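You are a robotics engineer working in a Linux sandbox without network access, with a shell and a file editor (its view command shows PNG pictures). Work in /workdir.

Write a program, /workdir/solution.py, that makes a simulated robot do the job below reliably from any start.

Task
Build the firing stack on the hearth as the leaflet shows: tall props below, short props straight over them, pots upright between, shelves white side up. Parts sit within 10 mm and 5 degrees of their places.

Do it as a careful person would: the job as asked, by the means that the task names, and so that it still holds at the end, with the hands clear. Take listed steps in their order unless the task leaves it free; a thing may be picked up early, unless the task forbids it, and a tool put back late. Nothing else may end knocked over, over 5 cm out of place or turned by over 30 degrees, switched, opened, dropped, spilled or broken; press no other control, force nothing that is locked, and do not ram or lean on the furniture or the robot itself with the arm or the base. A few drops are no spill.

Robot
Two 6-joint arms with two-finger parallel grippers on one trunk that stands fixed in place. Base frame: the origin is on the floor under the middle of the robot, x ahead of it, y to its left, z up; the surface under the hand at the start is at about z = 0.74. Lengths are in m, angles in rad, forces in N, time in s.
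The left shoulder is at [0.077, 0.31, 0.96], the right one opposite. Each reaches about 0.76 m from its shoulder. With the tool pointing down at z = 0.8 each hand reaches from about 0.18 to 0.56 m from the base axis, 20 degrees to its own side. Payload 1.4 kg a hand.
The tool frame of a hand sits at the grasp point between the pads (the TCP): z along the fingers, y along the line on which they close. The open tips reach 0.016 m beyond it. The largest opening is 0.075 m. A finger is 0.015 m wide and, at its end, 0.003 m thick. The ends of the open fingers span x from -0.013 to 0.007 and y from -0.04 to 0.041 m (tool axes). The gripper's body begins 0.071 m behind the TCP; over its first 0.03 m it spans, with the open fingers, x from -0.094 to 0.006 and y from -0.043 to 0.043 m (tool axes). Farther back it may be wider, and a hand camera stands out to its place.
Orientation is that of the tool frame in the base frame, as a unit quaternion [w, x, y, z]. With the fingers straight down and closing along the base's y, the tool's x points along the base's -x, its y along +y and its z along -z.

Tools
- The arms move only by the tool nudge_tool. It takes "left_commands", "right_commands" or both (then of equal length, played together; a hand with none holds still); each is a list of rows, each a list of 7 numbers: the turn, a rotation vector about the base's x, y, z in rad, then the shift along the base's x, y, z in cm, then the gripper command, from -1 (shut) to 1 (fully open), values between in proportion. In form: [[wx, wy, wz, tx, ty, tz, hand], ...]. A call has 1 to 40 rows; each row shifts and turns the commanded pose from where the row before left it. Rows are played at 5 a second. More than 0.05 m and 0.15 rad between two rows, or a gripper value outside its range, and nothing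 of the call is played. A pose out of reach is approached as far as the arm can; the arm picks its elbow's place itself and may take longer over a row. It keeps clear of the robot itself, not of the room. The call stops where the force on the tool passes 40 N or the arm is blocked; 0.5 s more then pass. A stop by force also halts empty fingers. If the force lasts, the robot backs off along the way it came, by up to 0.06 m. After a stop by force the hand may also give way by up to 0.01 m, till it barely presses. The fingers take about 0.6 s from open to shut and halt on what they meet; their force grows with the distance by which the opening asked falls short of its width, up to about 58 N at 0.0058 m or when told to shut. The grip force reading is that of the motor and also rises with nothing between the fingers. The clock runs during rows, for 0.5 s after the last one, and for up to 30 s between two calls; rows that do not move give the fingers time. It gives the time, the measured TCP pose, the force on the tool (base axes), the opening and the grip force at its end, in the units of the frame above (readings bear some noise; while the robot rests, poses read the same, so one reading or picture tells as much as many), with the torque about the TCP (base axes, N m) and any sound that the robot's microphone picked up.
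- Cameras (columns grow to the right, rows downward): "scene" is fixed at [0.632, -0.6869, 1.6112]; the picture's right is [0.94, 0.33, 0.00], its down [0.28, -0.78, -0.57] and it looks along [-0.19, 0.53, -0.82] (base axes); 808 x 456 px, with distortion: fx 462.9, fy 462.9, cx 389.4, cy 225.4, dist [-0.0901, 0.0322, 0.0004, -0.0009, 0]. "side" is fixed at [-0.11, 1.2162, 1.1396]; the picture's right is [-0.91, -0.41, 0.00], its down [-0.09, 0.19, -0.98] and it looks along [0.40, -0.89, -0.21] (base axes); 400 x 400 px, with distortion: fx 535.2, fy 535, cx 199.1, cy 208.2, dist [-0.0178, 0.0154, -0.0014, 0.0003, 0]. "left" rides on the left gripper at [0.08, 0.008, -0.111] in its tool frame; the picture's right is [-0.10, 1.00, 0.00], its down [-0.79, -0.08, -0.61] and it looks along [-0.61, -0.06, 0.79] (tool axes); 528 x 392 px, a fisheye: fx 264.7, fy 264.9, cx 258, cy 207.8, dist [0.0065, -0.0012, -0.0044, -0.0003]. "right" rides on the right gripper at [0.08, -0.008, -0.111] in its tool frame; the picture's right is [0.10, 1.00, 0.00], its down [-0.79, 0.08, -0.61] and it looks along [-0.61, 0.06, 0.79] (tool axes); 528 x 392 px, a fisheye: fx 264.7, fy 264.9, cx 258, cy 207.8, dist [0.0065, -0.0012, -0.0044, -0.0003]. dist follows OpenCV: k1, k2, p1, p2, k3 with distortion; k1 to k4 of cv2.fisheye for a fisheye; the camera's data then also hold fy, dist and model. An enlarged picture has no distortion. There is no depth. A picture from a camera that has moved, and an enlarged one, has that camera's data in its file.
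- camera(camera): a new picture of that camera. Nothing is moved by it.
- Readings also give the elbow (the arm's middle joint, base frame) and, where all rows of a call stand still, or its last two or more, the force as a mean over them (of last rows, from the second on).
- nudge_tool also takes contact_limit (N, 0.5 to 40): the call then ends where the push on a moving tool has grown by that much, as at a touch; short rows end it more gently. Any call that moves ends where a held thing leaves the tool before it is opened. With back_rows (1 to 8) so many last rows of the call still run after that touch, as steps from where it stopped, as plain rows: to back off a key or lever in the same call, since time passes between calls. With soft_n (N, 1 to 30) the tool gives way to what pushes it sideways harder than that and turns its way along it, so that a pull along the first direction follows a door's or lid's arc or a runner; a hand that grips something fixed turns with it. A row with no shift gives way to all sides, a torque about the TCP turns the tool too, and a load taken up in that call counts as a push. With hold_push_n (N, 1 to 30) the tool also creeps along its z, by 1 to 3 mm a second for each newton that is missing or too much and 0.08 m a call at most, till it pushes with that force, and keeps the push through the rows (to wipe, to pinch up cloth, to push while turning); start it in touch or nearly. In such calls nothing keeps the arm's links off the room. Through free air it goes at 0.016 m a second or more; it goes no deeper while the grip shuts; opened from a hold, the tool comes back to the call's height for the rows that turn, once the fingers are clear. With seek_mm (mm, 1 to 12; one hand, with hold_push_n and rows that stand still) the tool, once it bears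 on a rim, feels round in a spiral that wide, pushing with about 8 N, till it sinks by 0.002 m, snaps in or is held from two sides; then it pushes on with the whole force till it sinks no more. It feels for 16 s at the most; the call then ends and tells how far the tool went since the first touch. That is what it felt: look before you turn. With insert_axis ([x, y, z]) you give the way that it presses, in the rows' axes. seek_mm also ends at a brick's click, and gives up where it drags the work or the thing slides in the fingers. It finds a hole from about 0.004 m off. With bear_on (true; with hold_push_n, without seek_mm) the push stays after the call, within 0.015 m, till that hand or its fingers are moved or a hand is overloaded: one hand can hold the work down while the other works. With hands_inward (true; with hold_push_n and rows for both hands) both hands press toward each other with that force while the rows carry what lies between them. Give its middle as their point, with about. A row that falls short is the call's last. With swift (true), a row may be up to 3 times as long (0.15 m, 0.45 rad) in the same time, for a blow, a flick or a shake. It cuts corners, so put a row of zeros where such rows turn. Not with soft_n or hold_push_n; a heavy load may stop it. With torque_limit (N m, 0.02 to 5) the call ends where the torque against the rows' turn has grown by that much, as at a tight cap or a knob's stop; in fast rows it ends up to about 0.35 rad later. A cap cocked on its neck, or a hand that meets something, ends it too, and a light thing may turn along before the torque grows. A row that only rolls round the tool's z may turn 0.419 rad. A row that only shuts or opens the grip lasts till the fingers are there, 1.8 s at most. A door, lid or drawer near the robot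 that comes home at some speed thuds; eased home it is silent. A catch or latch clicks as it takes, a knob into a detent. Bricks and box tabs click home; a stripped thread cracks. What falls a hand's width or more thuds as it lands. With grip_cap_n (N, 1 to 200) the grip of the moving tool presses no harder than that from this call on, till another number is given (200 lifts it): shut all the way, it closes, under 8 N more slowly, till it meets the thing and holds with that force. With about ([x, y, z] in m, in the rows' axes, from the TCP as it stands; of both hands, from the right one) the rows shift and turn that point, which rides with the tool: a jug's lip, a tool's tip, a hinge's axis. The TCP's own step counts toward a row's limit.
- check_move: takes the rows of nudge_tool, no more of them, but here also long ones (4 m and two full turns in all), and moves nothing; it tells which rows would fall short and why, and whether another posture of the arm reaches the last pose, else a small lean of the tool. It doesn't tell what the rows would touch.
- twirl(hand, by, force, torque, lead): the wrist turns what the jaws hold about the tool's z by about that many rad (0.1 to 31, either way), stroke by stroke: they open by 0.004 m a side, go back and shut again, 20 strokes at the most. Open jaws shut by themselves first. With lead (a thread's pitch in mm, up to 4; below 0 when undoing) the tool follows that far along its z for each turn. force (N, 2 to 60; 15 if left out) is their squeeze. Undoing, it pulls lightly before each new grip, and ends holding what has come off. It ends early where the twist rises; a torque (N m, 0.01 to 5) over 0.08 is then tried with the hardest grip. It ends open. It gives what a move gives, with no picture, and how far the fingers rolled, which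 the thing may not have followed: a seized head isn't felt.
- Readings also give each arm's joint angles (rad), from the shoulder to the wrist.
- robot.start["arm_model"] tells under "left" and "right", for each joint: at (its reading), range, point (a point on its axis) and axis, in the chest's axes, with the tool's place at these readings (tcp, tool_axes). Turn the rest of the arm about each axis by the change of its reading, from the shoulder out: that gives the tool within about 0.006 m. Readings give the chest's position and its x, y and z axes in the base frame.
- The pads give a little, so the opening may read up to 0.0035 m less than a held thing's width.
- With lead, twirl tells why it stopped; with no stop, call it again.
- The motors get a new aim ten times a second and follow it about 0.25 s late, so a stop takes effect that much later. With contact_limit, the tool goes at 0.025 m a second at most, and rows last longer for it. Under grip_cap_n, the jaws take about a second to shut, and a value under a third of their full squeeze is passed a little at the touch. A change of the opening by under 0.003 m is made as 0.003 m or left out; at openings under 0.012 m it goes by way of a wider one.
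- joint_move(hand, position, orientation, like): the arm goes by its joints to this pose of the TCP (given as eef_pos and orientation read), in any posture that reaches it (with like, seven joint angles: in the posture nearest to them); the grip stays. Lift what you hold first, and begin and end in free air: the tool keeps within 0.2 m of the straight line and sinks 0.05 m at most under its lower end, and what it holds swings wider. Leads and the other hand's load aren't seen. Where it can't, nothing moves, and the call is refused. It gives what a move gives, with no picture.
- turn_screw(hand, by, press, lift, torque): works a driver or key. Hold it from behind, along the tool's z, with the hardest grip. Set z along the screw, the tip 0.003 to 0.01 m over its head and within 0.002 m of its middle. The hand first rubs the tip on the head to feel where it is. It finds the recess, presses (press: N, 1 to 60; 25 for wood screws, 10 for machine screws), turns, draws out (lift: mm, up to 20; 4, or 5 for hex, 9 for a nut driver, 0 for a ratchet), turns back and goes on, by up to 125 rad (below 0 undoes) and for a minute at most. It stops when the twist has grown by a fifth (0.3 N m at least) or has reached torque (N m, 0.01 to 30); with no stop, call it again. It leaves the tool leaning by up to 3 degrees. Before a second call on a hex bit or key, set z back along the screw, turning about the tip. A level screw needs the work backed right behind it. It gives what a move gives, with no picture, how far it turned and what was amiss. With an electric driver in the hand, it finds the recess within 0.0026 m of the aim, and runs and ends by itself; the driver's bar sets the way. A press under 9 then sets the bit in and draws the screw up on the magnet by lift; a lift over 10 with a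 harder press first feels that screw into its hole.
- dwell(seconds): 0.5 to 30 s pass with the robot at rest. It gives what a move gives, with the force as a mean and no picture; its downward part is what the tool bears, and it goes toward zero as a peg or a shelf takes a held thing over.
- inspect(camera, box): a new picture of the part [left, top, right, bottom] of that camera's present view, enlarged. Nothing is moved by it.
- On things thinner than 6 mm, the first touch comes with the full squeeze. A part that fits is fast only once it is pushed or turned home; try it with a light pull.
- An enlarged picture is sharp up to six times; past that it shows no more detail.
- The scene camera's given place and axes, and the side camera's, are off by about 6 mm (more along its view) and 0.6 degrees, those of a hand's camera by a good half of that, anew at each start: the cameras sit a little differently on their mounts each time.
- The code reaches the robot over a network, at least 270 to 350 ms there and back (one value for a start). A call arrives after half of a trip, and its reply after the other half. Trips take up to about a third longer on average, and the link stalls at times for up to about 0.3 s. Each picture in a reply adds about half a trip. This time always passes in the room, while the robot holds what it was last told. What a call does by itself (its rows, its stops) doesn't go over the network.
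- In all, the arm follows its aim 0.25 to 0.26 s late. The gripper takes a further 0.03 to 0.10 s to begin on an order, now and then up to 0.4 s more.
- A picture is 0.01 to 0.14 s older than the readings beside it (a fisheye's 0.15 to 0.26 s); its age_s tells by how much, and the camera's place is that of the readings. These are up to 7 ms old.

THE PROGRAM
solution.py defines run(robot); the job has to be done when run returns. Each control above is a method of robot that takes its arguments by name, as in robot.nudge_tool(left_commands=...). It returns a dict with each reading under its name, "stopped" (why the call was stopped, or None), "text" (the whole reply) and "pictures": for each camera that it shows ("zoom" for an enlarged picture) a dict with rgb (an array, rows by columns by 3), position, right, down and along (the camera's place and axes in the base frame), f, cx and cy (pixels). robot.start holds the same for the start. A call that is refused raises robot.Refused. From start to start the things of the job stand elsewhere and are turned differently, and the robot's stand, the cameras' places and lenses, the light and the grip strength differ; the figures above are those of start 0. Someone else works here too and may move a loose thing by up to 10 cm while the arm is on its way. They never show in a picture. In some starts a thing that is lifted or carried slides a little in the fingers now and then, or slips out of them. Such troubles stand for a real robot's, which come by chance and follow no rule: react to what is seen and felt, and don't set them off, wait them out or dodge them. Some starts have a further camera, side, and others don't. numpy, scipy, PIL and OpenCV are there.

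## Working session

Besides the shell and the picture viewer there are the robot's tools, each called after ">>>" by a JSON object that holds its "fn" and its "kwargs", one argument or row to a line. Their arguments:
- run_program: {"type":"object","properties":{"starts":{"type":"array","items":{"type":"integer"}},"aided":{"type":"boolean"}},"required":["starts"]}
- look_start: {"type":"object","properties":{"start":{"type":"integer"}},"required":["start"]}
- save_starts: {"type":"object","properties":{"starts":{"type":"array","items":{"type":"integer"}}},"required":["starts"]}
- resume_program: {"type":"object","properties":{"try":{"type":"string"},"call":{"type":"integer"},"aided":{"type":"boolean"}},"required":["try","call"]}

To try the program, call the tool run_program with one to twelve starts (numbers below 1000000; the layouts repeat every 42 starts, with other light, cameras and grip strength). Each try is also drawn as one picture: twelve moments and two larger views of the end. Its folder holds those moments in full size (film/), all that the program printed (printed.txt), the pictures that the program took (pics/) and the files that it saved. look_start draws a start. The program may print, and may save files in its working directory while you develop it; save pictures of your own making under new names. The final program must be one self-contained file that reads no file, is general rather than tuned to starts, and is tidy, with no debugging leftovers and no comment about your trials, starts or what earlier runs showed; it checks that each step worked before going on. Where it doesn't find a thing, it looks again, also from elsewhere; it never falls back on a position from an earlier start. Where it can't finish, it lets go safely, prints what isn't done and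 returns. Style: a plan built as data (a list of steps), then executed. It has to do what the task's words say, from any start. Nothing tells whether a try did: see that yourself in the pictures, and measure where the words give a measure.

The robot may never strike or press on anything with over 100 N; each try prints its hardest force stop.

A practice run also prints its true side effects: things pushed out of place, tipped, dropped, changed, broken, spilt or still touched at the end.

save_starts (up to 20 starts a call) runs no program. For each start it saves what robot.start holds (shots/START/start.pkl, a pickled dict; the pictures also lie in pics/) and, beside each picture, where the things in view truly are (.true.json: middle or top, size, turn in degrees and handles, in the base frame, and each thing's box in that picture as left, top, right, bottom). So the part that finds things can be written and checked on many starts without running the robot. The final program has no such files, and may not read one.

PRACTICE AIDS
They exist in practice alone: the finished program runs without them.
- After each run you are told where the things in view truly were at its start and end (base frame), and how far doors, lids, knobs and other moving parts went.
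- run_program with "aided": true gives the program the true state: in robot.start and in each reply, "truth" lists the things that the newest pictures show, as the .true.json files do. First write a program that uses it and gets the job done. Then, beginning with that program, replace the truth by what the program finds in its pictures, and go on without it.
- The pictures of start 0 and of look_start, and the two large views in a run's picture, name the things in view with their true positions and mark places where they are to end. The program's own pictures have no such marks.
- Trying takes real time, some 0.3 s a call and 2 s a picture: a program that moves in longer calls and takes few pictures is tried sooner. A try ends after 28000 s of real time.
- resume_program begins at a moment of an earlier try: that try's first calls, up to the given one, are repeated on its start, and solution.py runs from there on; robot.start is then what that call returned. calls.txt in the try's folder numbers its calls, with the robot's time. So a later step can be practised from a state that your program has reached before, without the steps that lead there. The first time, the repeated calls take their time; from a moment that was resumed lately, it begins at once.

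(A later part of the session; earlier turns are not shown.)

```bash
cd /workdir; cat src/c_see.py
```

```text
# ------------------------------------------------------------------------------------------ seeing

FIXED = np.zeros((6, 6))
LENS_FIELD = 1.03
SHADE_BLIND = np.eye(3) - 0.7 / 3       # counts a change of hue for more than a change of brightness


def hues(colours):
    logs = np.log(np.asarray(colours, float) + 4)
    return logs - logs.mean(-1, keepdims=True)


class Thing:
    """Something on the map: its kind, the pose of the middle of its foot, and that pose's covariance."""

    def __init__(self, kind, pose, cov=FIXED, shape=None):
        self.kind, self.pose, self.cov = kind, pose, cov
        self.shape = shape or SHAPES[kind]

    @property
    def position(self):
        return self.pose[:3, 3]

    @property
    def middle(self):
        return carry(self.pose, [[0, 0, self.shape.height / 2]])[0]

    @property
    def corners(self):
        return carry(self.pose, self.shape.corners)

    @property
    def stands(self):
        return tilt_of(self.pose) < 1e-4

    def pierces(self, other):
        """Whether its axis runs into the other thing, so that both cannot be there."""
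        axis = carry(inverse(other.pose) @ self.pose, np.outer(np.linspace(0.15, 0.85, 8), UP) * self.shape.height)
        reach = other.shape.radius + self.stands * min(self.shape.radius, other.shape.radius) / 2
        return np.any((norm(axis[:, :2]) < reach) & (axis[:, 2] > 0) & (axis[:, 2] < other.shape.height))

    def leeway(self, shift, spin):
        """The covariance of its being off by that much; a thing that stands keeps its height and stays upright."""
        if self.stands:
            return spread(shift, shift, 0, 0, 0, 0 if is_round(self.kind) else spin)
        return pivoted(spread(shift, shift, shift / 2, spin, spin, spin), frame(self.middle), self.position)


class View:
    """A picture with its lens, the believed pose of its camera, and what rides along with that camera."""

    def __init__(self, picture):
        self.image = cv2.GaussianBlur(np.asarray(picture["rgb"], np.float32), (0, 0), 0.6)
        self.size = np.array(self.image.shape[1::-1])
        axes = np.column_stack([picture[key] for key in ("right", "down", "along")])
        self.given = frame(picture["position"], Rotation.from_matrix(axes).as_matrix())
        self.pose, self.cov, self.riders, self.blurs = self.given, FIXED, [], {}
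        self.focal = np.array([picture["f"], picture.get("fy", picture["f"])], float)
        self.centre = np.array([picture["cx"], picture["cy"]], float)
        self.model, self.dist = picture.get("model"), picture.get("dist")
        self.enlarged = self.dist is None
        self.murk = 25 if self.enlarged else 8      # brightness below which changes count for less

    def project(self, points, pose=None):
        """Pixels of base points; far outside the picture for points behind the camera."""
        x, y, z = np.moveaxis(carry(inverse(self.pose if pose is None else pose), points), -1, 0)
        r, k = np.hypot(x, y) + 1e-12, self.dist
        angle = np.arctan2(r, z)
        if self.model == "fisheye":
            a2 = angle * angle
            scale = angle * (1 + a2 * (k[0] + a2 * (k[1] + a2 * (k[2] + a2 * k[3])))) / r
            u, v = x * scale, y * scale
        else:
            u, v = x / np.maximum(z, 1e-6), y / np.maximum(z, 1e-6)
            if k is not None:
                r2 = u * u + v * v
                scale = 1 + r2 * (k[0] + r2 * (k[1] + r2 * k[4]))
                u, v = (u * scale + 2 * k[2] * u * v + k[3] * (r2 + 2 * u * u),
                        v * scale + 2 * k[3] * u * v + k[2] * (r2 + 2 * v * v))
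        return np.where((angle < LENS_FIELD)[..., None], np.stack([u, v], -1) * self.focal + self.centre, -1e3)

    def shows(self, pixels, margin=3):
        return np.all((pixels > margin) & (pixels < self.size - 1 - margin), -1)

    @cached_property
    def grey(self):
        """The picture's colour cast, taken from the greyer half of its well lit pixels."""
        pixels = self.image[::6, ::6].reshape(-1, 3)
        tints = hues(pixels[pixels.mean(1) > 0.8 * np.median(pixels)])
        return np.median(tints[norm(tints) <= np.median(norm(tints))], 0)

    def softened(self, width):
        """The logarithm of the picture, blurred for comparing colours that many pixels to each side of an edge."""
        if width not in self.blurs:
            logs = np.log(cv2.GaussianBlur(self.image, (0, 0), 0.5 * width) + self.murk)
            self.blurs[width] = logs @ SHADE_BLIND.astype(np.float32)
        return self.blurs[width]


def loosened(views):
    """Copies of the views, whose cameras a fit may shift a little."""
    twins = [copy(view) for view in views]
    for twin in twins:
        twin.cov, twin.riders = spread(*[0.5 * MM] * 3, 0, 0, 0), [copy(rider) for rider in twin.riders]
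    return twins


def sample(image, pixels):
    """Bilinear values of an image at an array (n x m x 2) of pixels."""
    pixels = np.asarray(pixels, np.float32)
    return np.concatenate([cv2.remap(image, pixels[i:i + 30000], None, cv2.INTER_LINEAR,
                                     borderMode=cv2.BORDER_REPLICATE) for i in range(0, len(pixels), 30000)])


def cast(things, eye, rays):
    """Distance, colour and owner (index into things, or -1) of what each ray meets first."""
    depth = np.full(len(rays), np.inf)
    colour, owner = np.zeros(len(rays), int), np.full(len(rays), -1)
    for index, thing in enumerate(things):
        to = thing.middle - eye
        near = np.flatnonzero(to @ to - np.maximum(rays @ to, 0) ** 2 < thing.shape.bound ** 2)
        if len(near):
            origin, local = carry(inverse(thing.pose), [eye])[0], rays[near] @ thing.pose[:3, :3]
            for part in thing.shape.parts:
                t, c = part.hit(origin, local)
                first = t < depth[near]
                depth[near[first]], colour[near[first]], owner[near[first]] = t[first], c[first], index
    return depth, colour, owner


class Outline:
    """The edges that the wanted things should show in a view, with the change of colour across each."""

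    def __init__(self, view, things, wanted, spacing=4.0):
        scene = list(things) + [rider for rider in view.riders if rider not in things]
        eye = view.pose[:3, 3]
        points, tangents, owners = [np.zeros((0, 3))], [np.zeros((0, 3))], [np.zeros(0, int)]
        for thing in wanted:
            step = spacing * norm(thing.middle - eye) / view.focal[0]
            for part in thing.shape.parts:
                p, t = part.edges(carry(inverse(thing.pose), [eye])[0], step)
                points.append(carry(thing.pose, p))
                tangents.append(t @ thing.pose[:3, :3].T)
                owners.append(np.full(len(p), scene.index(thing)))
        points, tangents, owners = (np.concatenate(a) for a in (points, tangents, owners))
        keep = view.shows(view.project(points))
        points, tangents, owners = points[keep], tangents[keep], owners[keep]

        rays, distance = unit(points - eye), norm(points - eye)
        across = unit(np.cross(rays, tangents)) / view.focal[0]
        (d0, c0, o0), (d1, c1, o1) = (cast(scene, eye, unit(rays + s * across)) for s in (-0.03, 0.03))
        keep = ((c0 != c1) | (o0 != o1)) & ((o0 == owners) | (o1 == owners))
        keep &= np.abs(np.minimum(d0, d1) - distance) < 4 * MM
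        points, tangents, owners, rays, across, c0, c1, o0, o1 = (
            a[keep] for a in (points, tangents, owners, rays, across, c0, c1, o0, o1))
        # A part that has tipped over turns its side to the light, and its own faces may be shaded in any way.
        tipped = np.array([thing.kind != "hand" and tilt_of(thing.pose) > 25 * DEG for thing in scene] + [False])
        light, any_colour = 0.35 * tipped[:, None], tipped[owners] & (o0 == o1) | view.enlarged
        wide0, wide1 = (cast(scene, eye, unit(rays + s * across))[1] for s in (-1.7, 1.7))
        contrast = (LOG_COLOURS[wide1] + light[o1] - LOG_COLOURS[wide0] - light[o0]) @ SHADE_BLIND

        pixels = view.project(points)
        along = unit(view.project(points + 1e-5 * tangents) - pixels)
        normals = np.c_[-along[:, 1], along[:, 0]]
        normals *= np.sign(np.sum(normals * (view.project(points + 0.1 * across) - pixels), 1))[:, None]
        keep = (norm(contrast) > 0.09) | any_colour & (wide0 != wide1)
        self.points, self.pixels, self.normals = points[keep], pixels[keep], normals[keep]
        self.contrast, self.any_colour = contrast[keep], any_colour[keep]
        self.clean = ((wide0 == c0) & (wide1 == c1))[keep]
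        self.owners = np.array([wanted.index(thing) if thing in wanted else -1 for thing in scene])[owners[keep]]

    def likeness(self, change):
        """How well changes of colour (n x m x 3) agree with the expected ones; about 1 for a good match."""
        size, way = np.maximum(norm(self.contrast), 0.01)[:, None], unit(self.contrast)[:, None]
        agreed = np.sum(change * way, -1)
        score = (agreed - 0.5 * norm((change - agreed[..., None] * way) @ SHADE_BLIND)) / size
        score[self.any_colour] = norm(change[self.any_colour]) / 0.16 - 0.15
        return score

    def search(self, view, reach):
        """Offset (pixels, along the normal) of the best edge within reach of each point; nan if none."""
        offsets = np.arange(-reach - 1.5, reach + 1.51, 0.5)
        strip = sample(view.image, self.pixels[:, None] + offsets[:, None] * self.normals[:, None])
        change = (strip[:, 4:] - strip[:, :-4]) / (strip.mean(1, keepdims=True) + view.murk) @ SHADE_BLIND
        score, offsets = self.likeness(change), offsets[2:-2]
        before, here, after = score[:, :-2], score[:, 1:-1], score[:, 2:]
        peaks = (here >= before) & (here > after) & (here > 0.15)
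        merit = np.where(peaks, np.minimum(here, 0.7) * np.exp(-0.5 * (offsets[1:-1] / reach) ** 2), 0)
        rows, best = np.arange(len(score)), merit.argmax(1)
        a, b, c = before[rows, best], here[rows, best], after[rows, best]
        fine = 0.25 * (a - c) / np.minimum(a - 2 * b + c, -1e-9)
        return np.where(merit[rows, best] > 0, offsets[1:-1][best] + fine, np.nan)

    def match(self, view, pixels, width):
        """Mean agreement of the picture with the outline laid at each of several sets (m x n x 2) of pixels."""
        width = max(1.5, round(2 * width) / 2)
        logs = view.softened(width)
        pixels, side = np.swapaxes(pixels, 0, 1), width * self.normals[:, None]
        score = np.clip(self.likeness(sample(logs, pixels + side) - sample(logs, pixels - side)), -0.3, 0.8)
        return np.mean(score * view.shows(pixels), 0)


def fit(views, things, wanted, reaches):
    """Move the cameras and the wanted things, within their covariances, till their edges lie on the pictures'.

    Returns for each view and thing the count of expected edge points and of those that were found, and
    the covariance of each camera and thing after the fit.
    """
    bodies = list(views) + list(wanted)
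    priors = [body.pose for body in bodies]
    stiffness = [np.linalg.inv(body.cov + 1e-14 * np.eye(6)) for body in bodies]
    for reach in reaches:
        rows, misses, sigmas, tallies = [], [], [], []
        for v, view in enumerate(views):
            seen = [t for t in wanted if t in view.riders or not any(t in other.riders for other in views)]
            outline = Outline(view, things, seen)
            if not len(outline.points):
                continue
            miss = outline.search(view, reach)
            slope = np.stack([np.sum((view.project(outline.points + 1e-5 * axis) - outline.pixels)
                                     * outline.normals, 1) / 1e-5 for axis in np.eye(3)], 1)
            row, sigma = np.zeros((len(miss), 6 * len(bodies))), np.where(outline.clean, 0.5, 1.2)
            for k, thing in enumerate(seen):
                own, at = outline.owners == k, 6 * bodies.index(thing)
                row[own, at:at + 6] = np.c_[slope[own], np.cross(outline.points[own] - thing.position, slope[own])]
                if thing not in view.riders:
                    lever = outline.points[own] - view.pose[:3, 3]
                    row[own, 6 * v:6 * v + 6] = -np.c_[slope[own], np.cross(lever, slope[own])]
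                sigma[own] *= np.sqrt(1 + own.sum() / 40)
                tallies.append((view, thing, sum(map(len, misses)) + np.flatnonzero(own)))
            rows.append(row), misses.append(miss), sigmas.append(sigma)
        rows, misses = np.vstack(rows + [np.zeros((0, 6 * len(bodies)))]), np.concatenate(misses + [[]])
        sigmas, found = np.concatenate(sigmas + [[]]), np.isfinite(misses)
        misses = np.where(found, misses, 0)
        normal, pull = np.zeros((6 * len(bodies),) * 2), np.zeros(6 * len(bodies))
        for i, body in enumerate(bodies):
            normal[6 * i:6 * i + 6, 6 * i:6 * i + 6] = stiffness[i]
            pull[6 * i:6 * i + 6] = stiffness[i] @ difference(priors[i], body.pose)
        step = np.zeros(len(pull))
        for scale in np.geomspace(reach, max(0.2 * reach, 0.6), 5):
            weight = found / (1 + ((misses - rows @ step) / scale) ** 2) ** 2 / sigmas ** 2
            information = normal + rows.T @ (weight[:, None] * rows)
            step = np.linalg.solve(information, pull + rows.T @ (weight * misses))
        for i, body in reversed(list(enumerate(bodies))):
            moved = nudged(body.pose, step[6 * i:6 * i + 6])
            if body in views:
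                ride = moved @ inverse(body.pose)
                for rider in body.riders:
                    rider.pose = ride @ rider.pose
                    if rider in wanted:
                        priors[bodies.index(rider)] = ride @ priors[bodies.index(rider)]
            body.pose = moved
    good = found & (np.abs(misses - rows @ step) < 1.3)
    support = {(view, thing): (len(own), int(good[own].sum())) for view, thing, own in tallies}
    cov = np.linalg.inv(information)
    return support, {body: cov[6 * i:6 * i + 6, 6 * i:6 * i + 6] for i, body in enumerate(bodies)}


def align(view, things, wanted, pivot, span, step):
    """Turn the camera about the pivot, by up to span about each axis, to where the outline matches best."""
    outline = Outline(view, things, wanted, spacing=7.0)
    if not len(outline.points):
        return
    ticks = np.arange(-round(span / step), round(span / step) + 1) * step
    spins = np.array([s for s in itertools.product(ticks, repeat=3) if norm(np.array(s)) < 1.15 * span])
    rides = frame(pivot, turn(spins)) @ frame(-pivot)
    score = outline.match(view, view.project(outline.points, rides @ view.pose), 0.55 * step * view.focal[0])
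    ride = rides[score.argmax()]
    for body in [view] + view.riders:
        body.pose = ride @ body.pose


def tally(support, things):
    """Expected and found edge points of some things, over all the views of a fit."""
    return np.sum([(0, 0)] + [counts for (_, thing), counts in support.items() if thing in things], 0)


def borne_out(support, things, share=0.55, least=14):
    expected, found = tally(support, things)
    return found >= max(least, share * expected)


def true_colour(view, things, part):
    """How many sample pixels should show a coloured face of the part, and how many of them do."""
    eye, distance = view.pose[:3, 3], norm(part.middle - view.pose[:3, 3])
    ticks = np.linspace(-1, 1, 30) * part.shape.bound
    across = unit(np.cross(part.middle - eye, view.pose[:3, 0]))
    along = unit(np.cross(part.middle - eye, across))
    points = part.middle + np.array(list(itertools.product(ticks, ticks))) @ np.array([across, along])
    scene = [part] + [thing for thing in things if thing is not part] + view.riders
    pixel = 1.5 * distance / view.focal[0]
    casts = [cast(scene, eye, unit(points + pixel * way - eye)) for way in (across, -across, along, -along)]
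    pixels, expected = view.project(points), hues(np.exp(LOG_COLOURS))[casts[0][1]]
    keep = np.all([owner == 0 for _, _, owner in casts], 0) & view.shows(pixels) & (norm(expected) > 0.15)
    if not keep.any():
        return np.zeros(2)
    seen = hues(sample(view.image, pixels[keep][:, None])[:, 0]) - view.grey
    agreed = np.sum(seen * unit(expected[keep]), 1)
    astray = norm(seen - agreed[:, None] * unit(expected[keep]))
    return np.array([keep.sum(), np.sum((agreed > 0.4 * norm(expected[keep])) & (astray < 0.07 + 0.3 * agreed))])


SLIDES = np.array([(x * MM, 0, z * MM, 0, swing * DEG, 0) for x in range(-20, 21, 2)
                   for z in range(-8, 33, 2) for swing in range(-28, 29, 4)])


def track_load(view, things, part, tool):
    """Fit the held part to an enlarged view, allowing for a slide or a swing between the pads."""
    def oddness(poses):
        step = difference(poses @ frame(part.shape.height / 2 * UP), believed @ frame(part.shape.height / 2 * UP))
        drop = np.maximum(-step[..., 2:3], 0)
        return 12 * norm(step[..., :3] + drop * UP) + 3 * drop[..., 0] + 0.7 * norm(step[..., 3:])

    believed, guesses = part.pose, [part.pose]
    outline = Outline(view, things, [part], spacing=9.0)
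    if len(outline.points):
        moves = tool @ nudged(np.eye(4), SLIDES) @ inverse(tool)
        scores = outline.match(view, view.project(carry(moves, outline.points)), 3.5) - 0.4 * oddness(moves @ believed)
        for _ in range(5):
            guesses.append(moves[scores.argmax()] @ believed)
            scores[norm((SLIDES - SLIDES[scores.argmax()]) * (1, 1, 1, 0, 0.03, 0)) < 4 * MM] = -1
    part.cov = pivoted(spread(0.7 * MM, 0.4 * MM, 0.7 * MM, 0.4 * DEG, 0.6 * DEG, 0.4 * DEG), tool, part.position)
    results = [(0.35, believed)]
    for part.pose in guesses:
        expected, found = tally(fit([view], things, [part], [6, 4, 3, 2])[0], [part])
        results.append((found / (expected + 10) - oddness(part.pose) + 0.07 * (len(results) == 1), part.pose))
    part.cov, part.pose = FIXED, max(results, key=lambda result: result[0])[1]
```

```bash
cd /workdir; cat src/f_map.py
```

```text
# ----------------------------------------------------------------------------------------- the map

BENCH_FRONT, BENCH_BACK, BENCH_SIDE = -0.20, 0.32, 0.68     # where parts may be, from the hearth's middle
BATTEN = 14 * MM                                            # a loose shelf lies on a batten this high
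STOCK = {"shelf": 2, "tall prop": 3, "short prop": 3, "beaker": 3, "bowl": 3, "vase": 1, "cone pack": 1}
POTS = {"beaker": 87.4, "bowl": 86, "vase": 96}             # and the tilt (degrees) at which each lies on its side
STANDING, FALLEN, LEANING = 1, 2, 3                         # how many kinds of stance a search takes in
# The shares of edges and of colour that a fallen part has to show; a batten looks much like a lying prop.
PROOF_OF_FALL = {"tall prop": (0.67, 0.75), "short prop": (0.67, 0.75), "shelf": (0.55, 0)}


def lattice(xs, ys, step):
    x, y = np.meshgrid(np.arange(xs[0], xs[1] + 1e-9, step), np.arange(ys[0], ys[1] + 1e-9, step))
    return np.c_[x.ravel(), y.ravel(), 0 * x.ravel()]


def laid(kind, tilts, yaw_step):
    """Poses of a part that touches the bench at these tilts (degrees), with its middle over the origin."""
    rolls = [0] if is_round(kind) else [0, 90, 180, 270]
    angles = [(yaw, tilt, roll) for tilt in tilts for roll in rolls
              for yaw in range(0, 360, yaw_step if tilt % 180 else 360)]
    rotations = Rotation.from_euler("ZYZ", angles, degrees=True).as_matrix()
    feet = -rotations[:, :, 2] * SHAPES[kind].height / 2
    feet[:, 2] = TABLE - (rotations[:, 2] @ SHAPES[kind].corners.T).min(1)
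    return frame(feet, rotations)


def stances(kind, manner=STANDING):
    """The poses, over the origin, in which a kind may stand on the bench, lie on it, or lean on something."""
    if manner == STANDING:
        yaws = {"cone pack": range(0, 360, 15), "hearth": range(-60, 60, 10), "leaflet": range(-21, 22, 3)}
        return upright([0, 0, TABLE + BATTEN * (kind == "shelf")], np.array(yaws.get(kind, [0])) * DEG)
    if kind in POTS:
        return laid(kind, (POTS[kind], 180) if manner == FALLEN else (20, 45, 68, 115, 150), 20)
    tilts = {"shelf": ([0], [7, 15, 25, 40]), "cone pack": ([90], [35])}.get(kind, ([90], [15, 35, 55, 73]))
    return laid(kind, tilts[manner == LEANING], 20)


def end_for_end(part):
    return part.pose @ frame(part.shape.height * UP, TOOL_DOWN)


def scan(view, kind, stance, spots, step):
    """How well the picture shows that kind, in that stance, at each of the spots."""
    scores = np.zeros(len(spots))
    tiles = np.unique(np.floor(spots[:, :2] / 0.1), axis=0, return_inverse=True)[1].ravel()
    for tile in range(tiles.max(initial=-1) + 1):
        inside = np.flatnonzero(tiles == tile)
        middle = spots[inside].mean(0)
        probe = Thing(kind, shifted(stance, middle))
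        outline = Outline(view, [probe], [probe], spacing=np.clip(250 * probe.shape.bound, 7, 14))
        if len(outline.points) >= 10:
            pixels = view.project(outline.points + (spots[inside] - middle)[:, None])
            width = 0.55 * step * view.focal[0] / norm(probe.middle - view.pose[:3, 3])
            scores[inside] = outline.match(view, pixels, width)
    return scores


def sightings(view, kind, poses, spots, step, count):
    """The best few separate guesses at where a thing of that kind is, over the given poses and spots."""
    scores = np.array([scan(view, kind, pose, spots, step) for pose in poses])
    guesses = []
    while len(guesses) < count and scores.max(initial=0) > 0.2:
        stance, spot = np.unravel_index(scores.argmax(), scores.shape)
        guesses.append(Thing(kind, shifted(poses[stance], spots[spot])))
        guesses[-1].cov = guesses[-1].leeway(1.5 * step, 0.15)
        alike = poses[:, :3, 2] @ poses[stance, :3, 2] > 0.85
        scores[np.ix_(alike, norm(spots - spots[spot]) < SHAPES[kind].radius)] = 0
    return guesses


class Bench:
    """The map of the hearth, the leaflet and the parts, kept up to date from pictures."""

    def __init__(self):
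        self.things, self.hearth = [], None
        self.missed = []                # parts that are no longer where they were last known
        self.battens = []               # where the loose shelves lay

    @property
    def parts(self):
        return [thing for thing in self.things if thing.kind in STOCK]

    def of_kind(self, kind):
        return [thing for thing in self.things if thing.kind == kind]

    def lacking(self):
        return [kind for kind, count in STOCK.items() if len(self.of_kind(kind)) < count]

    def forget(self, part):
        if part in self.things:
            self.things.remove(part)
            self.missed.append(part)

    def in_plain_view(self, view, part):
        """Whether the part is well within the picture, and not in the shade of a shelf."""
        return view.shows(view.project([part.middle]), 40)[0] and not any(
            shelf.kind == "shelf" and shelf.middle[2] > part.middle[2]
            and norm(shelf.middle[:2] - part.middle[:2]) < shelf.shape.radius
            for shelf in self.things + self.missed + view.riders)

    def floor_at(self, spots):
        """The height of the topmost level surface at each spot."""
        floor = np.full(len(spots), TABLE)
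        for slab, height in [(self.hearth, HEARTH_HEIGHT)] + [(s, s.shape.height) for s in self.of_kind("shelf")]:
            over = slab.stands & (norm(spots[:, :2] - slab.position[:2]) < slab.shape.radius)
            floor[over] = np.maximum(floor[over], slab.position[2] + height)
        return floor

    def in_sight(self, view):
        return [thing for thing in self.things if thing.kind != "leaflet"
                and norm(thing.middle - view.pose[:3, 3]) < 0.55 and view.shows(view.project([thing.middle]), -60)[0]]

    def register(self, view, arm):
        """Fit the view and the things that it shows to each other, and let the arm learn from it.

        Parts that are plainly not there are forgotten.  Returns the fit's support, which is empty if it failed.
        """
        wanted, prior = self.in_sight(view), view.pose
        before = {thing: thing.pose for thing in wanted + view.riders}
        doubt = np.sqrt(np.diag(view.cov)[3:].max())
        for span in (0, 3 * DEG) if doubt < 1.5 * DEG else (min(2 * doubt, 10 * DEG),):
            if span:
                align(view, self.things, wanted, arm.tool[:3, 3], span, span / 8)
            support, covs = fit([view], self.things, wanted, [9, 6, 3, 2, 2] if span else [6, 3, 2])
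            if borne_out(support, wanted, 0.4, 30):
                arm.learn(view.pose, covs[view])
                break
            view.pose, support = prior, {}
            for thing, pose in before.items():
                thing.pose = pose
        for thing in wanted:
            expected, found = tally(support, [thing])
            if borne_out(support, [thing]) and thing is not self.hearth:
                thing.cov = covs[thing] + thing.leeway(0.3 * MM, 0.3 * DEG)
            else:
                thing.pose = before[thing]
            if found < 0.25 * expected - 7 and thing is not self.hearth and self.in_plain_view(view, thing):
                self.forget(thing)
        view.cov = FIXED
        return support

    def find_hearth(self, view, arm):
        """Search a view of a still uncorrected camera for the hearth, trying it at several tilts."""
        prior, pivot, tries = view.pose, arm.tool[:3, 3], []
        spots = lattice((0.3, 0.7), (-0.22, 0.22), 0.01)
        for spin in itertools.product((0, -4 * DEG, 4 * DEG), (0, -4 * DEG, 4 * DEG), [0]):
            view.pose = frame(pivot, turn(spin)) @ frame(-pivot) @ prior
            for guess in sightings(view, "hearth", upright([[0, 0, TABLE]]), spots, 0.01, 1):
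                guess.cov = guess.leeway(0.015, 0.15)
                fit([view], [guess], [guess], [10, 7, 4])
                near = guess.position * [1, 1, 0] + lattice((-0.002, 0.002), (-0.002, 0.002), 0.002)
                for hearth in sightings(view, "hearth", stances("hearth"), near, 0.004, 1):
                    hearth.cov = hearth.leeway(0.02, 1 * DEG)
                    support, _ = fit([view], [hearth], [hearth], [6, 4, 2, 2])
                    if borne_out(support, [hearth], 0.6, 120):
                        tries.append((tally(support, [hearth])[1], hearth, view.pose))
        if tries:
            _, self.hearth, view.pose = max(tries, key=lambda entry: entry[0])
            self.hearth.cov = FIXED
            self.things.append(self.hearth)
        return self.hearth

    def find_leaflet(self, view):
        spots = lattice((0.14, 0.32), (-0.2, 0.2), 0.012) + self.hearth.position * [1, 1, 0]
        for guess in sightings(view, "leaflet", stances("leaflet"), spots, 0.012, 1):
            if borne_out(fit([view], self.things + [guess], [guess], [9, 5, 3])[0], [guess], 0.4, 30):
                guess.cov = FIXED
                self.things.append(guess)

    def free_spots(self, view, kind, step, manners, near):
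        """Shifts from the origin on the bench to spots that the view shows and that no known thing takes up."""
        spots = lattice((BENCH_FRONT, BENCH_BACK), (-BENCH_SIDE, BENCH_SIDE), step) + self.hearth.position * [1, 1, 0]
        if near is not None:
            spots = spots[norm(spots[:, :2] - near[:2]) < 0.2]
        if manners > STANDING:
            spots[:, 2] = self.floor_at(spots) - TABLE
        eye, middles = view.pose[:3, 3], spots + (TABLE + SHAPES[kind].height / 2) * UP
        keep = view.shows(view.project(middles), 12) & (norm(middles - eye) < 0.5)
        radius = min(SHAPES[kind].radius, 0.025) if manners > STANDING else SHAPES[kind].radius
        for thing in self.parts + [self.hearth]:
            keep &= ((norm(middles[:, :2] - thing.middle[:2]) > 0.8 * (thing.shape.radius + radius))
                     | (spots[:, 2] + TABLE > thing.middle[2]))
        spots, middles = spots[keep], middles[keep]
        return spots[cast(self.things + view.riders, eye, unit(middles - eye))[0] > norm(middles - eye)]

    def colour_share(self, views, part):
        """The share of the part's coloured faces that have their colour in the views."""
        shown, matching = np.sum([true_colour(view, self.things, part) for view in views], 0)
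        return matching / max(shown, 1)

    def try_out(self, views, guess):
        """Fit a guess to the views.  Returns its merit, or None if they do not bear it out."""
        scene = self.things + [guess]
        fit(views[:1], scene, [guess], [4, 2])
        if not guess.stands:
            guess.cov = guess.leeway(8 * MM, 0.15)
            fit(loosened(views), scene, [guess], [7, 5, 3, 2])
            if guess.kind.endswith("prop") and tilt_of(guess.pose) > np.pi / 2:
                guess.pose = end_for_end(guess)
            if tilt_of(guess.pose) < 4 * DEG:
                (x, y, z), floor = guess.position, self.floor_at(guess.position[None])[0]
                guess.pose = upright((x, y, floor if abs(z - floor) < 4 * MM else z), yaw_of(guess.pose))
        guess.cov = guess.leeway(3 * MM, 0.1)
        support, covs = fit(loosened(views), scene, [guess], [4, 3, 2])
        guess.cov = covs[guess] + guess.leeway(1 * MM, 1 * DEG)
        edge_share, colour_share = (0.55, 0) if guess.stands else PROOF_OF_FALL.get(guess.kind, (0.55, 0.6))
        if not borne_out(support, [guess], edge_share, 25) or guess.corners[:, 2].min() < TABLE - 5 * MM:
            return None
        if colour_share and self.colour_share(views, guess) < colour_share:
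            return None
        if guess.kind == "shelf" and self.colour_share(views, Thing("shelf", end_for_end(guess))) > 0.8:
            guess.pose = end_for_end(guess)
        return tally(support, [guess]) @ (-1.2, 3.15 if guess.stands else 3)

    def guesses(self, view, manners, near):
        """Where the lacking parts may be, by this view: as they were last known, shifted, or on any free spot."""
        for part in self.missed:
            yield Thing(part.kind, part.pose, part.leeway(4 * MM, 0.1))
            yield from sightings(view, part.kind, part.pose[None], lattice((-0.1, 0.1), (-0.1, 0.1), 5 * MM), 5 * MM, 2)
        for kind in self.lacking():
            step = {"shelf": 8 * MM, "cone pack": 5 * MM}.get(kind, 4 * MM)
            spots = self.free_spots(view, kind, step, manners, near)
            for manner in range(STANDING, manners + 1):
                count = STOCK[kind] + 2 if manner == STANDING else 10
                yield from sightings(view, kind, stances(kind, manner), spots, step, count)

    def discover(self, views, manners=STANDING, near=None):
        """Add to the map the lacking parts that the first view shows and that all the views bear out."""
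        merits = {guess: self.try_out(views, guess) for guess in self.guesses(views[0], manners, near)}
        added = []
        for guess in sorted((guess for guess in merits if merits[guess] is not None), key=merits.get, reverse=True):
            apart = not any(guess.pierces(part) or part.pierces(guess) for part in self.parts)
            if apart and (manners == STANDING or guess.kind in self.lacking()):
                if borne_out(fit(loosened(views), self.things + [guess], [guess], [3, 2])[0], [guess], 0.55, 25):
                    added.append(guess)
                    self.things.append(guess)
        return added

    def adjust(self, views):
        """Fit all the views and parts together, and drop the parts that they do not bear out."""
        parts = self.parts
        for part in parts:
            part.cov = part.leeway(3 * MM, 0.15)
        for view in views:
            view.cov = spread(*[3 * MM] * 3, *[0.5 * DEG] * 3)
        support, covs = fit(views, self.things, parts + [self.hearth], [3, 2, 2])
        for view in views:
            view.cov = FIXED
        for part in parts:
            part.cov = covs[part] + part.leeway(0.7 * MM, 1 * DEG)
        parts.sort(key=lambda part: -tally(support, [part]) @ (-2, 3))
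        for i, part in enumerate(parts):
            surplus = sum(better.kind == part.kind for better in parts[:i]) >= STOCK[part.kind]
            if surplus or not borne_out(support, [part], 0.5, 25):
                self.things.remove(part)
```

```bash
cd /workdir; cat src/g_plan.py
```

```text
# ---------------------------------------------------------------------------------------- planning

KILN = (0.36, -0.53, 0.15, 1.12)        # from the hearth's middle: x, y; then its radius and top
ROBOT_PLATE = Block(box((-100, 165), (-440, 440), (0, 855)), "hand")
LEAFLET_SPACE = Block([(x, y, z) for y in (-235, 235) for x, z in ((-4, 0), (154, 255), (250, 0))], "paper")


def finger_spheres():
    """Points on the faces of the shut fingers: place in the tool frame, radius, and the way that each opens."""
    points = []
    for z in (16.6, 12, 7, 2, -3, -9, -15, -22, -30, -39, -48, -58):
        least, thick = (np.interp(-z, -FINGER[:, 0], FINGER[:, column]) for column in (1, 2))
        for part in np.linspace(0, 1, 2 + int((FINGER_EDGE - least) / (8 if z > -25 else 16))):
            x = FINGER_EDGE + part * (least - FINGER_EDGE)
            for y in [thick * (1 - 0.3 * part) + 0.5] + [0] * (part in (0, 1)):
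                points += [(x * MM, side * y * MM, z * MM, 0, side) for side in (-1, 1)]
    return np.array(points)


def body_spheres():
    """The same for the rest of the hand: its body, the fingers' slides, the motors, the camera and its stalk."""
    spheres = [(x, y, -73, 21, 0) for x in (-79, -56, -32, -9) for y in (-28, 0, 28)]
    spheres += [(x, 9 * side, -73, 21, side) for x in (-79, -56, -32, -9) for side in (-1, 1)]
    spheres += [(-44, 0, -105, 36, 0), (-44, 0, -135, 36, 0), (-44, 0, -166, 48, 0), (-74, 0, -98, 24, 0)]
    spheres += [(88, y, -121, 22, 0) for y in (-8, 8)] + [(x, 0, -126, 13, 0) for x in (0, 16, 32, 48, 64)]
    return np.array(spheres) * [MM, MM, MM, MM, 1]


FINGER_SPHERES, BODY_SPHERES = finger_spheres(), body_spheres()


def arm_spheres(hand, joints):
    """Centres and radii of spheres round the forearm, the wrist, and the motor that stands out in front of it."""
    _, elbow, wrist, centre = np.moveaxis(forward(hand, joints)[1], 1, 0)
    link = unit(centre - wrist)
    front = np.cross(link, upright((0, 0, 0), joints[:, 0])[:, :3, 1])
    points = [wrist + part * (elbow - wrist) for part in (0, 0.25, 0.5)]
    points += [centre - 8 * MM * link + out * front for out in (40 * MM, 68 * MM)]
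    return np.stack(points, 1), np.array([55, 45, 45, 45, 47]) * MM


def resting(hand):
    """The joints at which an arm waits, turned away to its own side."""
    return np.array([0.9 * side_of(hand), 0.0, 1.7, 1.2, 0.0, 0.0])


def load_spheres(arm):
    """Points on both ends of the part in the hand, in the tool frame."""
    if not arm.held:
        return np.zeros((0, 5))
    shape = arm.held.shape
    points = [polar(r, a, z) for z in (0, shape.height) for r in np.arange(shape.radius, 0, -0.03)
              for a in np.linspace(0, 2 * np.pi, 8 + int(r / 0.004), endpoint=False)]
    return np.c_[carry(arm.in_hand, points), np.zeros((len(points), 2))]


class Obstacles:
    """All that one arm has to keep clear of, as columns (x, y, radius, top) and convex blocks."""

    def __init__(self, bench, arm, but=(), stack_top=None):
        self.arm = arm
        self.columns = [(*shoulder_of(hand)[:2], 0.055, 1.0) for hand in HANDS] + [(-0.03, 0, 0.04, 2.0)]
        other = HANDS[arm.hand == "left"]
        self.columns += [(*place[:2], 0.08, place[2] + 0.08) for place in forward(other, resting(other))[1][1:]]
        self.blocks = [(np.eye(4), ROBOT_PLATE)]
        if bench.hearth:
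            self.columns.append((*(bench.hearth.position[:2] + KILN[:2]), *KILN[2:]))
        if stack_top:
            self.columns.append((*bench.hearth.position[:2], SHAPES["shelf"].radius, stack_top))
        for thing in bench.things + bench.missed:
            if thing.kind == "leaflet":
                self.blocks.append((inverse(thing.pose), LEAFLET_SPACE))
            elif thing not in but:
                axis = carry(thing.pose, np.outer((0, 0.5, 1), UP) * thing.shape.height)
                top = axis[:, 2].max() + thing.shape.radius * np.sin(tilt_of(thing.pose))
                spots = axis if norm(axis[2, :2] - axis[0, :2]) > 4 * MM else axis[1:2]
                self.columns += [(*spot[:2], thing.shape.radius, top) for spot in spots]

    def gap(self, joints, opening, floor=TABLE, foot=None):
        """The least distance from the arm and its load to anything, for each set of joints.

        Where foot gives the height on which a part rests, the load is left out and the fingers may go that low.
        """
        spheres = np.vstack([FINGER_SPHERES, BODY_SPHERES] + ([] if foot else [load_spheres(self.arm)]))
        slide = np.multiply.outer(opening / 2, np.outer(spheres[:, 4], (0, 1, 0)))
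        points, under_fingers = carry(self.arm.tool_at(joints), spheres[:, :3] + slide), np.inf
        if foot:
            heights = points[:, :len(FINGER_SPHERES), 2]
            under_fingers = 4.5 * MM + 2 * (heights.min(1) - foot)
            np.maximum(heights, foot + 0.02, out=heights)
        centres, radii = arm_spheres(self.arm.hand, joints)
        points, radii = np.hstack([points, centres]), np.r_[spheres[:, 3], radii]
        gaps = points[..., 2] - floor
        low, high = points.min((0, 1), initial=9), points.max((0, 1), initial=-9)
        for x, y, radius, top in self.columns:
            if norm(np.clip((x, y), low[:2], high[:2]) - (x, y)) < radius + 0.08 and top > low[2] - 0.08:
                aside, above = np.hypot(points[..., 0] - x, points[..., 1] - y) - radius, points[..., 2] - top
                gaps = np.minimum(gaps, np.hypot(np.maximum(aside, 0), np.maximum(above, 0))
                                  + np.minimum(np.maximum(aside, above), 0))
        for into, block in self.blocks:
            gaps = np.minimum(gaps, (carry(into, points) @ block.normals.T + block.offsets).max(-1))
        return np.minimum((gaps - radii).min(-1, initial=1), under_fingers)

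    def strain(self, poses, openings, foot, lift):
        """How awkward each tool pose is for taking or leaving a part whose foot is that high; inf if unfit."""
        flat, openings = poses.reshape(-1, 4, 4), np.broadcast_to(openings, poses.shape[:-2]).ravel()
        joints = self.arm.joints_for(flat)
        slack = np.minimum(room(joints), 0.03 + room(self.arm.joints_for(shifted(flat, lift * UP))))
        usable, cost = (slack > 0.03) & (np.abs(flat[:, 2, 1]) < 0.27), np.full(len(flat), np.inf)
        gap = self.gap(joints[usable], openings[usable], foot=foot)
        cost[usable] = (np.where(gap > 2 * MM, (6 * MM / np.maximum(gap, MM)) ** 2, np.inf)
                        + (0.07 / slack[usable]) ** 2 + joints[usable] ** 2 @ (0.05, 0, 0, 0, 0.3, 0.1))
        for bump in self.arm.bumps:
            step = difference(flat, bump)
            cost += 5 * ((norm(step[:, :2]) < 0.02) & (norm(step[:, 3:]) < 0.25))
        return cost.reshape(poses.shape[:-2])

    def route(self, goal, opening=None):
        """Legs that go straight up, across, and straight down till just clear above the goal pose.

        They leave room for the fingers as they are, and as they will be at that opening.
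        Where no height within reach is clear, the way across may begin or end tight if it widens from there.
        """
        def gaps(leg):
            return np.min([self.gap(leg, each, floor) for each in openings], 0)

        def ports(leg):
            high = np.arange(len(leg)) >= min(6, len(leg) - 1)
            return np.flatnonzero((gaps(leg) > max(margin, 20 * MM)) | (high & (margin < 20 * MM)))

        arm, heights = self.arm, np.outer(np.arange(0, 0.3, 0.01), UP)
        openings = {arm.width} if arm.held else {arm.opening, opening or arm.opening}
        ups, downs = (arm.joints_for(shifted(pose, heights)) for pose in (arm.tool, goal))
        ups[0] = arm.joints
        ups = ups[:1 + np.argmin(np.r_[room(ups[1:]) > -0.01, False])]
        downs = downs[:np.argmin(np.r_[room(downs) > 0, False])]
        way = np.linspace(0, 1, 28)[:, None]
        bends = [np.array([0, -up, fold, up - fold - lean, 0, 0])
                 for up in (0, 0.12, 0.25, 0.45) for fold in (0, -0.25, 0.3) for lean in (0, 0.3)]
        bends += [np.array([swing, -0.45, 0.45, 0, 0, 0]) for swing in (0, -0.2, 0.2, -0.4, 0.4)]
        for margin, floor in [(25 * MM, TABLE + 0.07)] + [(least * MM, TABLE) for least in (20, 19, 12, 5)]:
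            starts, ends = ports(ups), ports(downs)
            options = sorted(itertools.product(starts[:12:3], ends[:12:3], bends),
                             key=lambda option: 0.04 * (option[0] + option[1]) + 1.5 * norm(option[2]))
            for i, j, bend in options:
                across = ups[i] + way * (downs[j] - ups[i]) + np.sin(np.pi * way) * bend
                across = np.clip(across, JOINT_LOW, JOINT_HIGH)
                gap, track = gaps(across), arm.tool_at(across)[:, :3, 3]
                widening = np.min([gap[end] - 1 * MM + 0.08 * norm(track - track[end]) for end in (0, -1)], 0)
                if np.all(gap > np.minimum(0.8 * margin, widening)):
                    return ups[:i + 1], across, downs[ends[0]:j + 1][::-1]
        raise Trouble("no free way for the arm")


@dataclass
class Grasp:
    pose: np.ndarray        # of the tool, in the part's frame
    width: float
    cost: float


@dataclass
class Way:
    """A way for the fingers to lie across a part (mm and degrees)."""
    width: float
    yaw: float = 0
    ahead: float = 0
    aside: float = 0
    lean: float = 0


# A shelf is held across its ring, with one finger in the hole.  A cone pack is held by its pat; where it
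# stands close behind something, by the pat's far end, with the hand leaning to one side.
WAYS = {
    "tall prop": [Way(24.9)], "short prop": [Way(24.9)], "beaker": [Way(45)], "bowl": [Way(48)], "vase": [Way(46)],
    "shelf": [Way(56, aside=53.5), Way(56, aside=-53.5)],
    "cone pack": [Way(20, 0), Way(20, 180), Way(44, 90), Way(44, 270)]
    + [Way(20, yaw, ahead=15, lean=lean) for yaw in (0, 180) for lean in (-14, -10, 10, 14)],
}
# For each kind (mm): the heights of the finger tips over its foot when it stands, the better one first.
TIPS = {"tall prop": (32, 46), "short prop": (14, 24), "beaker": (35, 43), "bowl": (9, 16), "vase": (6,),
        "cone pack": (2.5,), "shelf": (1.5,)}
# At the end of its reach the hand has to lean far, and so to hold the part high, or its camera would meet the bench.
FAR_TIPS = {"tall prop": 55, "short prop": 32, "beaker": 46, "bowl": 21, "vase": 22}
# Where to hold a part that has fallen over, measured along its axis.
WAISTS = {"tall prop": (37, 55), "short prop": (22, 33), "beaker": (36, 48), "bowl": (22, 15), "vase": (26,),
          "cone pack": (10,)}
PAD_MIDDLE, PAD_END = np.array([-3, 0, 4]) * MM, np.array([1, 0, 11]) * MM
FINGER_ROOM = 13 * MM                   # by this much the fingers open wider than the part
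DETOUR = 3.0                            # the cost of setting a part down on the way
AWKWARD = 12.0                          # a cost at which it pays to seek some roundabout way


def grasps_for(kind):
    """Poses in which to hold an upright part."""
    holds = [(tip, pitch, PAD_END if tip < 5 else PAD_MIDDLE, 0.4 * rank) for rank, tip in enumerate(TIPS[kind])
             for pitch in (0, 10, 20, 28, 33, 35, 37, 39.5, 42, 44.5, 47, 50, 53, 57)]
    holds += [(FAR_TIPS[kind], pitch, PAD_END, 2.0) for pitch in range(38, 65, 2) if kind in FAR_TIPS]
    corners = np.array([(FINGER_EDGE, 0, FINGER[0, 0]), (FINGER[0, 1], 0, FINGER[0, 0])]) * MM
    for (tip, pitch, pad, cost), way in itertools.product(holds, WAYS[kind]):
        axes = tool_axes(way.yaw * DEG, pitch * DEG, way.lean * DEG)
        position = polar(way.ahead * MM, way.yaw * DEG) + (0, way.aside * MM, 0) - axes @ pad
        position[2] = (tip + abs(axes[2, 1]) * way.width / 2) * MM - (corners @ axes[2]).min()
        cost += ((pitch - 15) / 35) ** 2 + 0.6 * abs(way.lean)
        yield Grasp(frame(position, axes), way.width * MM, cost)


def turning_grasps_for(kind):
    """Poses in which to hold a part aslant, so that the wrist can turn it between standing, lying and upside down."""
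    slants = (10, 22, 32, 38, 45, 52, 58, 70) + (125, 130, 135, 140, 160) * (kind in POTS)
    for waist, way, slant, sign in itertools.product(WAISTS[kind], WAYS[kind][:4], slants, (1, -1)):
        axes = tool_axes(way.yaw * DEG, sign * slant * DEG)
        shy = 0 if is_round(kind) else polar(4 * MM * sign, way.yaw * DEG)
        yield Grasp(frame(waist * MM * UP - shy - axes @ PAD_END, axes), way.width * MM, 0.0)


def endwise_grasps_for(kind):
    """Poses in which to hold a lying part by its two ends, which serve to lay it down somewhere handier."""
    shape = SHAPES[kind]
    if is_round(kind) and shape.height + FINGER_ROOM < FULL_OPENING:
        for side in (1, -1):
            axes = tool_axes(0, 0, side * np.pi / 2)
            on_axis = (-3 * MM, 0, FINGER[0, 0] * MM - shape.radius + 4 * MM)
            yield Grasp(frame(shape.height / 2 * UP - axes @ on_axis, axes), shape.height, 2.0)


GRASPS = {kind: list(grasps_for(kind)) for kind in STOCK}
TURNING_GRASPS = {kind: [*turning_grasps_for(kind), *endwise_grasps_for(kind)] for kind in WAISTS}
FULL_CIRCLE = np.arange(0, 360, 10) * DEG
SKEWS = np.arange(-30, 31, 10) * DEG    # closing fingers square up a cone pack that they meet this much askew


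def is_upset(part):
    """Whether a part has to be turned before it can be held in the usual way."""
    return tilt_of(part.pose) > 20 * DEG and part.kind != "shelf"


class Handlings:
    """The cost of each arm, grasp and turning of the part, for taking or leaving it at one pose."""

    def __init__(self, surroundings, kind, pose, taking, grasps=None, any_way_round=False):
        self.arms, self.grasps, self.pose = [each.arm for each in surroundings], grasps or GRASPS[kind], pose
        self.turns, extra, level = FULL_CIRCLE, 0, tilt_of(pose) < 20 * DEG
        widths = np.array([[grasp.width] for grasp in self.grasps])
        if not is_round(kind) and not (any_way_round and level):
            self.turns = SKEWS if taking and level else np.zeros(1)
            extra = (self.turns / np.where(widths < 0.03, 15 * DEG, 3 * DEG)) ** 2
            widths = widths + 2 * SHAPES[kind].radius * np.abs(np.sin(self.turns))
        self.openings = np.minimum(widths + FINGER_ROOM, FULL_OPENING) + 0 * self.turns
        self.tools = pose @ upright((0, 0, 0), self.turns) @ np.array([[grasp.pose] for grasp in self.grasps])
        foot = carry(pose, SHAPES[kind].corners)[:, 2].min()
        lift = (0.04 if level else 0.05) if taking else np.clip(0.93 - foot, 0.04, 0.1)
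        self.costs = np.array([each.strain(self.tools, self.openings, foot, lift) for each in surroundings])
        self.costs += extra + np.array([[grasp.cost / 2] for grasp in self.grasps])

    @property
    def least(self):
        """The cost of each arm and grasp at its best turning."""
        return self.costs.min(-1)

    def end(self, arm, grasp):
        """The part's pose, turned to suit that arm and grasp (both are indices)."""
        return self.pose @ upright((0, 0, 0), self.turns[self.costs[arm, grasp].argmin()])


class Transfer:
    """The best way for one arm to take a part and set it down; its cost is infinite if there is none."""

    def __init__(self, part, take, leave, cost_after=0.0):
        costs = take.least + leave.least
        a, g = np.unravel_index(costs.argmin(), costs.shape)
        turning = take.costs[a, g].argmin()
        self.part, self.arm, self.grasp, self.cost = part, take.arms[a], take.grasps[g], costs.min() + cost_after
        self.hold = inverse(part.pose) @ take.tools[g, turning]     # the tool in the part's frame
        self.opening, self.end = take.openings[g, turning], leave.end(a, g)


def cheapest(transfers):
    return min((t for t in transfers if t and np.isfinite(t.cost)), key=lambda t: t.cost, default=None)


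def roomy_spots(bench, part, count):
    """Shifts from the origin to spots on the bench with room for the part, the handiest first.

    For a shelf these are above all the empty battens.
    """
    def reach(thing):
        return thing.shape.radius if thing.stands else thing.shape.bound

    spots = lattice((BENCH_FRONT + 0.05, 0.1), (-0.48, 0.48), 0.03) + bench.hearth.position * [1, 1, 0]
    taken = [(thing.middle, reach(thing)) for thing in bench.parts + [bench.hearth] if thing is not part]
    chosen = [batten - TABLE * UP for batten in bench.battens if part.kind == "shelf"
              and all(norm(batten[:2] - middle[:2]) > radius + part.shape.radius for middle, radius in taken)]
    taken += [(batten, SHAPES["shelf"].radius) for batten in bench.battens]
    free = np.min([norm(spots[:, :2] - middle[:2]) - radius for middle, radius in taken], 0) - reach(part)
    merit = np.minimum(free, 0.07) - 0.1 * norm(spots[:, :2] - (0.38, 0)) - 0.05 * norm(spots - part.position)
    merit[free < 0.02] = -np.inf
    while len(chosen) < count and np.isfinite(merit.max()):
        chosen.append(spots[merit.argmax()])
        merit[norm(spots - chosen[-1]) < 0.06] = -np.inf
    return chosen


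ON_BENCH = upright((0, 0, TABLE))


def stopover(bench, part, leave, now, later):
    """The best transfer to a free spot on the bench, from which the part can later go on to where it is left."""
    take, best = Handlings(now, part.kind, part.pose, True), None
    for tried, spot in enumerate(roomy_spots(bench, part, 14)):
        if best and best.cost < take.least.min() + leave.least.min() + 1 + 0.3 * tried:
            break
        down, up = (Handlings(around, part.kind, shifted(ON_BENCH, spot), taking, any_way_round=True)
                    for around, taking in ((now, False), (later, True)))
        onward = (up.costs + leave.least[..., None]).min((0, 1))
        down.costs += onward.min() if is_round(part.kind) else onward
        best = cheapest([best, Transfer(part, take, down)])
    return best


def resting_poses(kind, spots):
    """Poses on these spots in which a part stands, then those in which it lies, then those that are upside down."""
    yield [shifted(ON_BENCH, spot) for spot in spots]
    if kind != "shelf":
        yield [shifted(pose, spot) for spot in spots[:6] for pose in laid(kind, [POTS.get(kind, 90)], 45)]
    if kind in POTS:
        yield [shifted(pose, spot) for spot in spots for pose in laid(kind, [180], 360)]


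def righting(bench, part, around):
    """The best transfer that stands a fallen part up, or else leaves it so that the next ones can."""
    kind, grasps, spots = part.kind, TURNING_GRASPS[part.kind], roomy_spots(bench, part, 16)
    takes = [Handlings(around, kind, pose, True, grasps)
             for pose in [part.pose] + [end_for_end(part)] * kind.endswith("prop")]
    if not spots or np.isinf(min(take.least.min() for take in takes)):
        return None
    best, onward = None, None
    for poses in resting_poses(kind, spots):
        leaves = [Handlings(around, kind, pose, False, grasps, True) for pose in poses]
        afters = [0 if onward is None else (leave.least + onward).min() + DETOUR for leave in leaves]
        best = cheapest([best] + [Transfer(part, take, *end) for take in takes for end in zip(leaves, afters)])
        if best and best.cost < AWKWARD:
            break
        onward = np.min([leave.least + after for leave, after in zip(leaves, afters)], 0)
    return best


def unloading(bench, arm):
    """A pose on the bench in which the part in the hand can be left: standing if that can be done, else lying."""
    kind, grasps = arm.held.kind, [Grasp(inverse(arm.in_hand), arm.width, 0.0)]
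    spots, around = roomy_spots(bench, arm.held, 16), [Obstacles(bench, arm)]
    for poses in resting_poses(kind, spots):
        leaves = [Handlings(around, kind, pose, False, grasps, True) for pose in poses]
        best = min(leaves, key=lambda leave: leave.least.min(), default=None)
        if best and np.isfinite(best.least.min()):
            return best.end(0, 0)
    raise Trouble(f"no spot was found on which to leave the {kind}")
```

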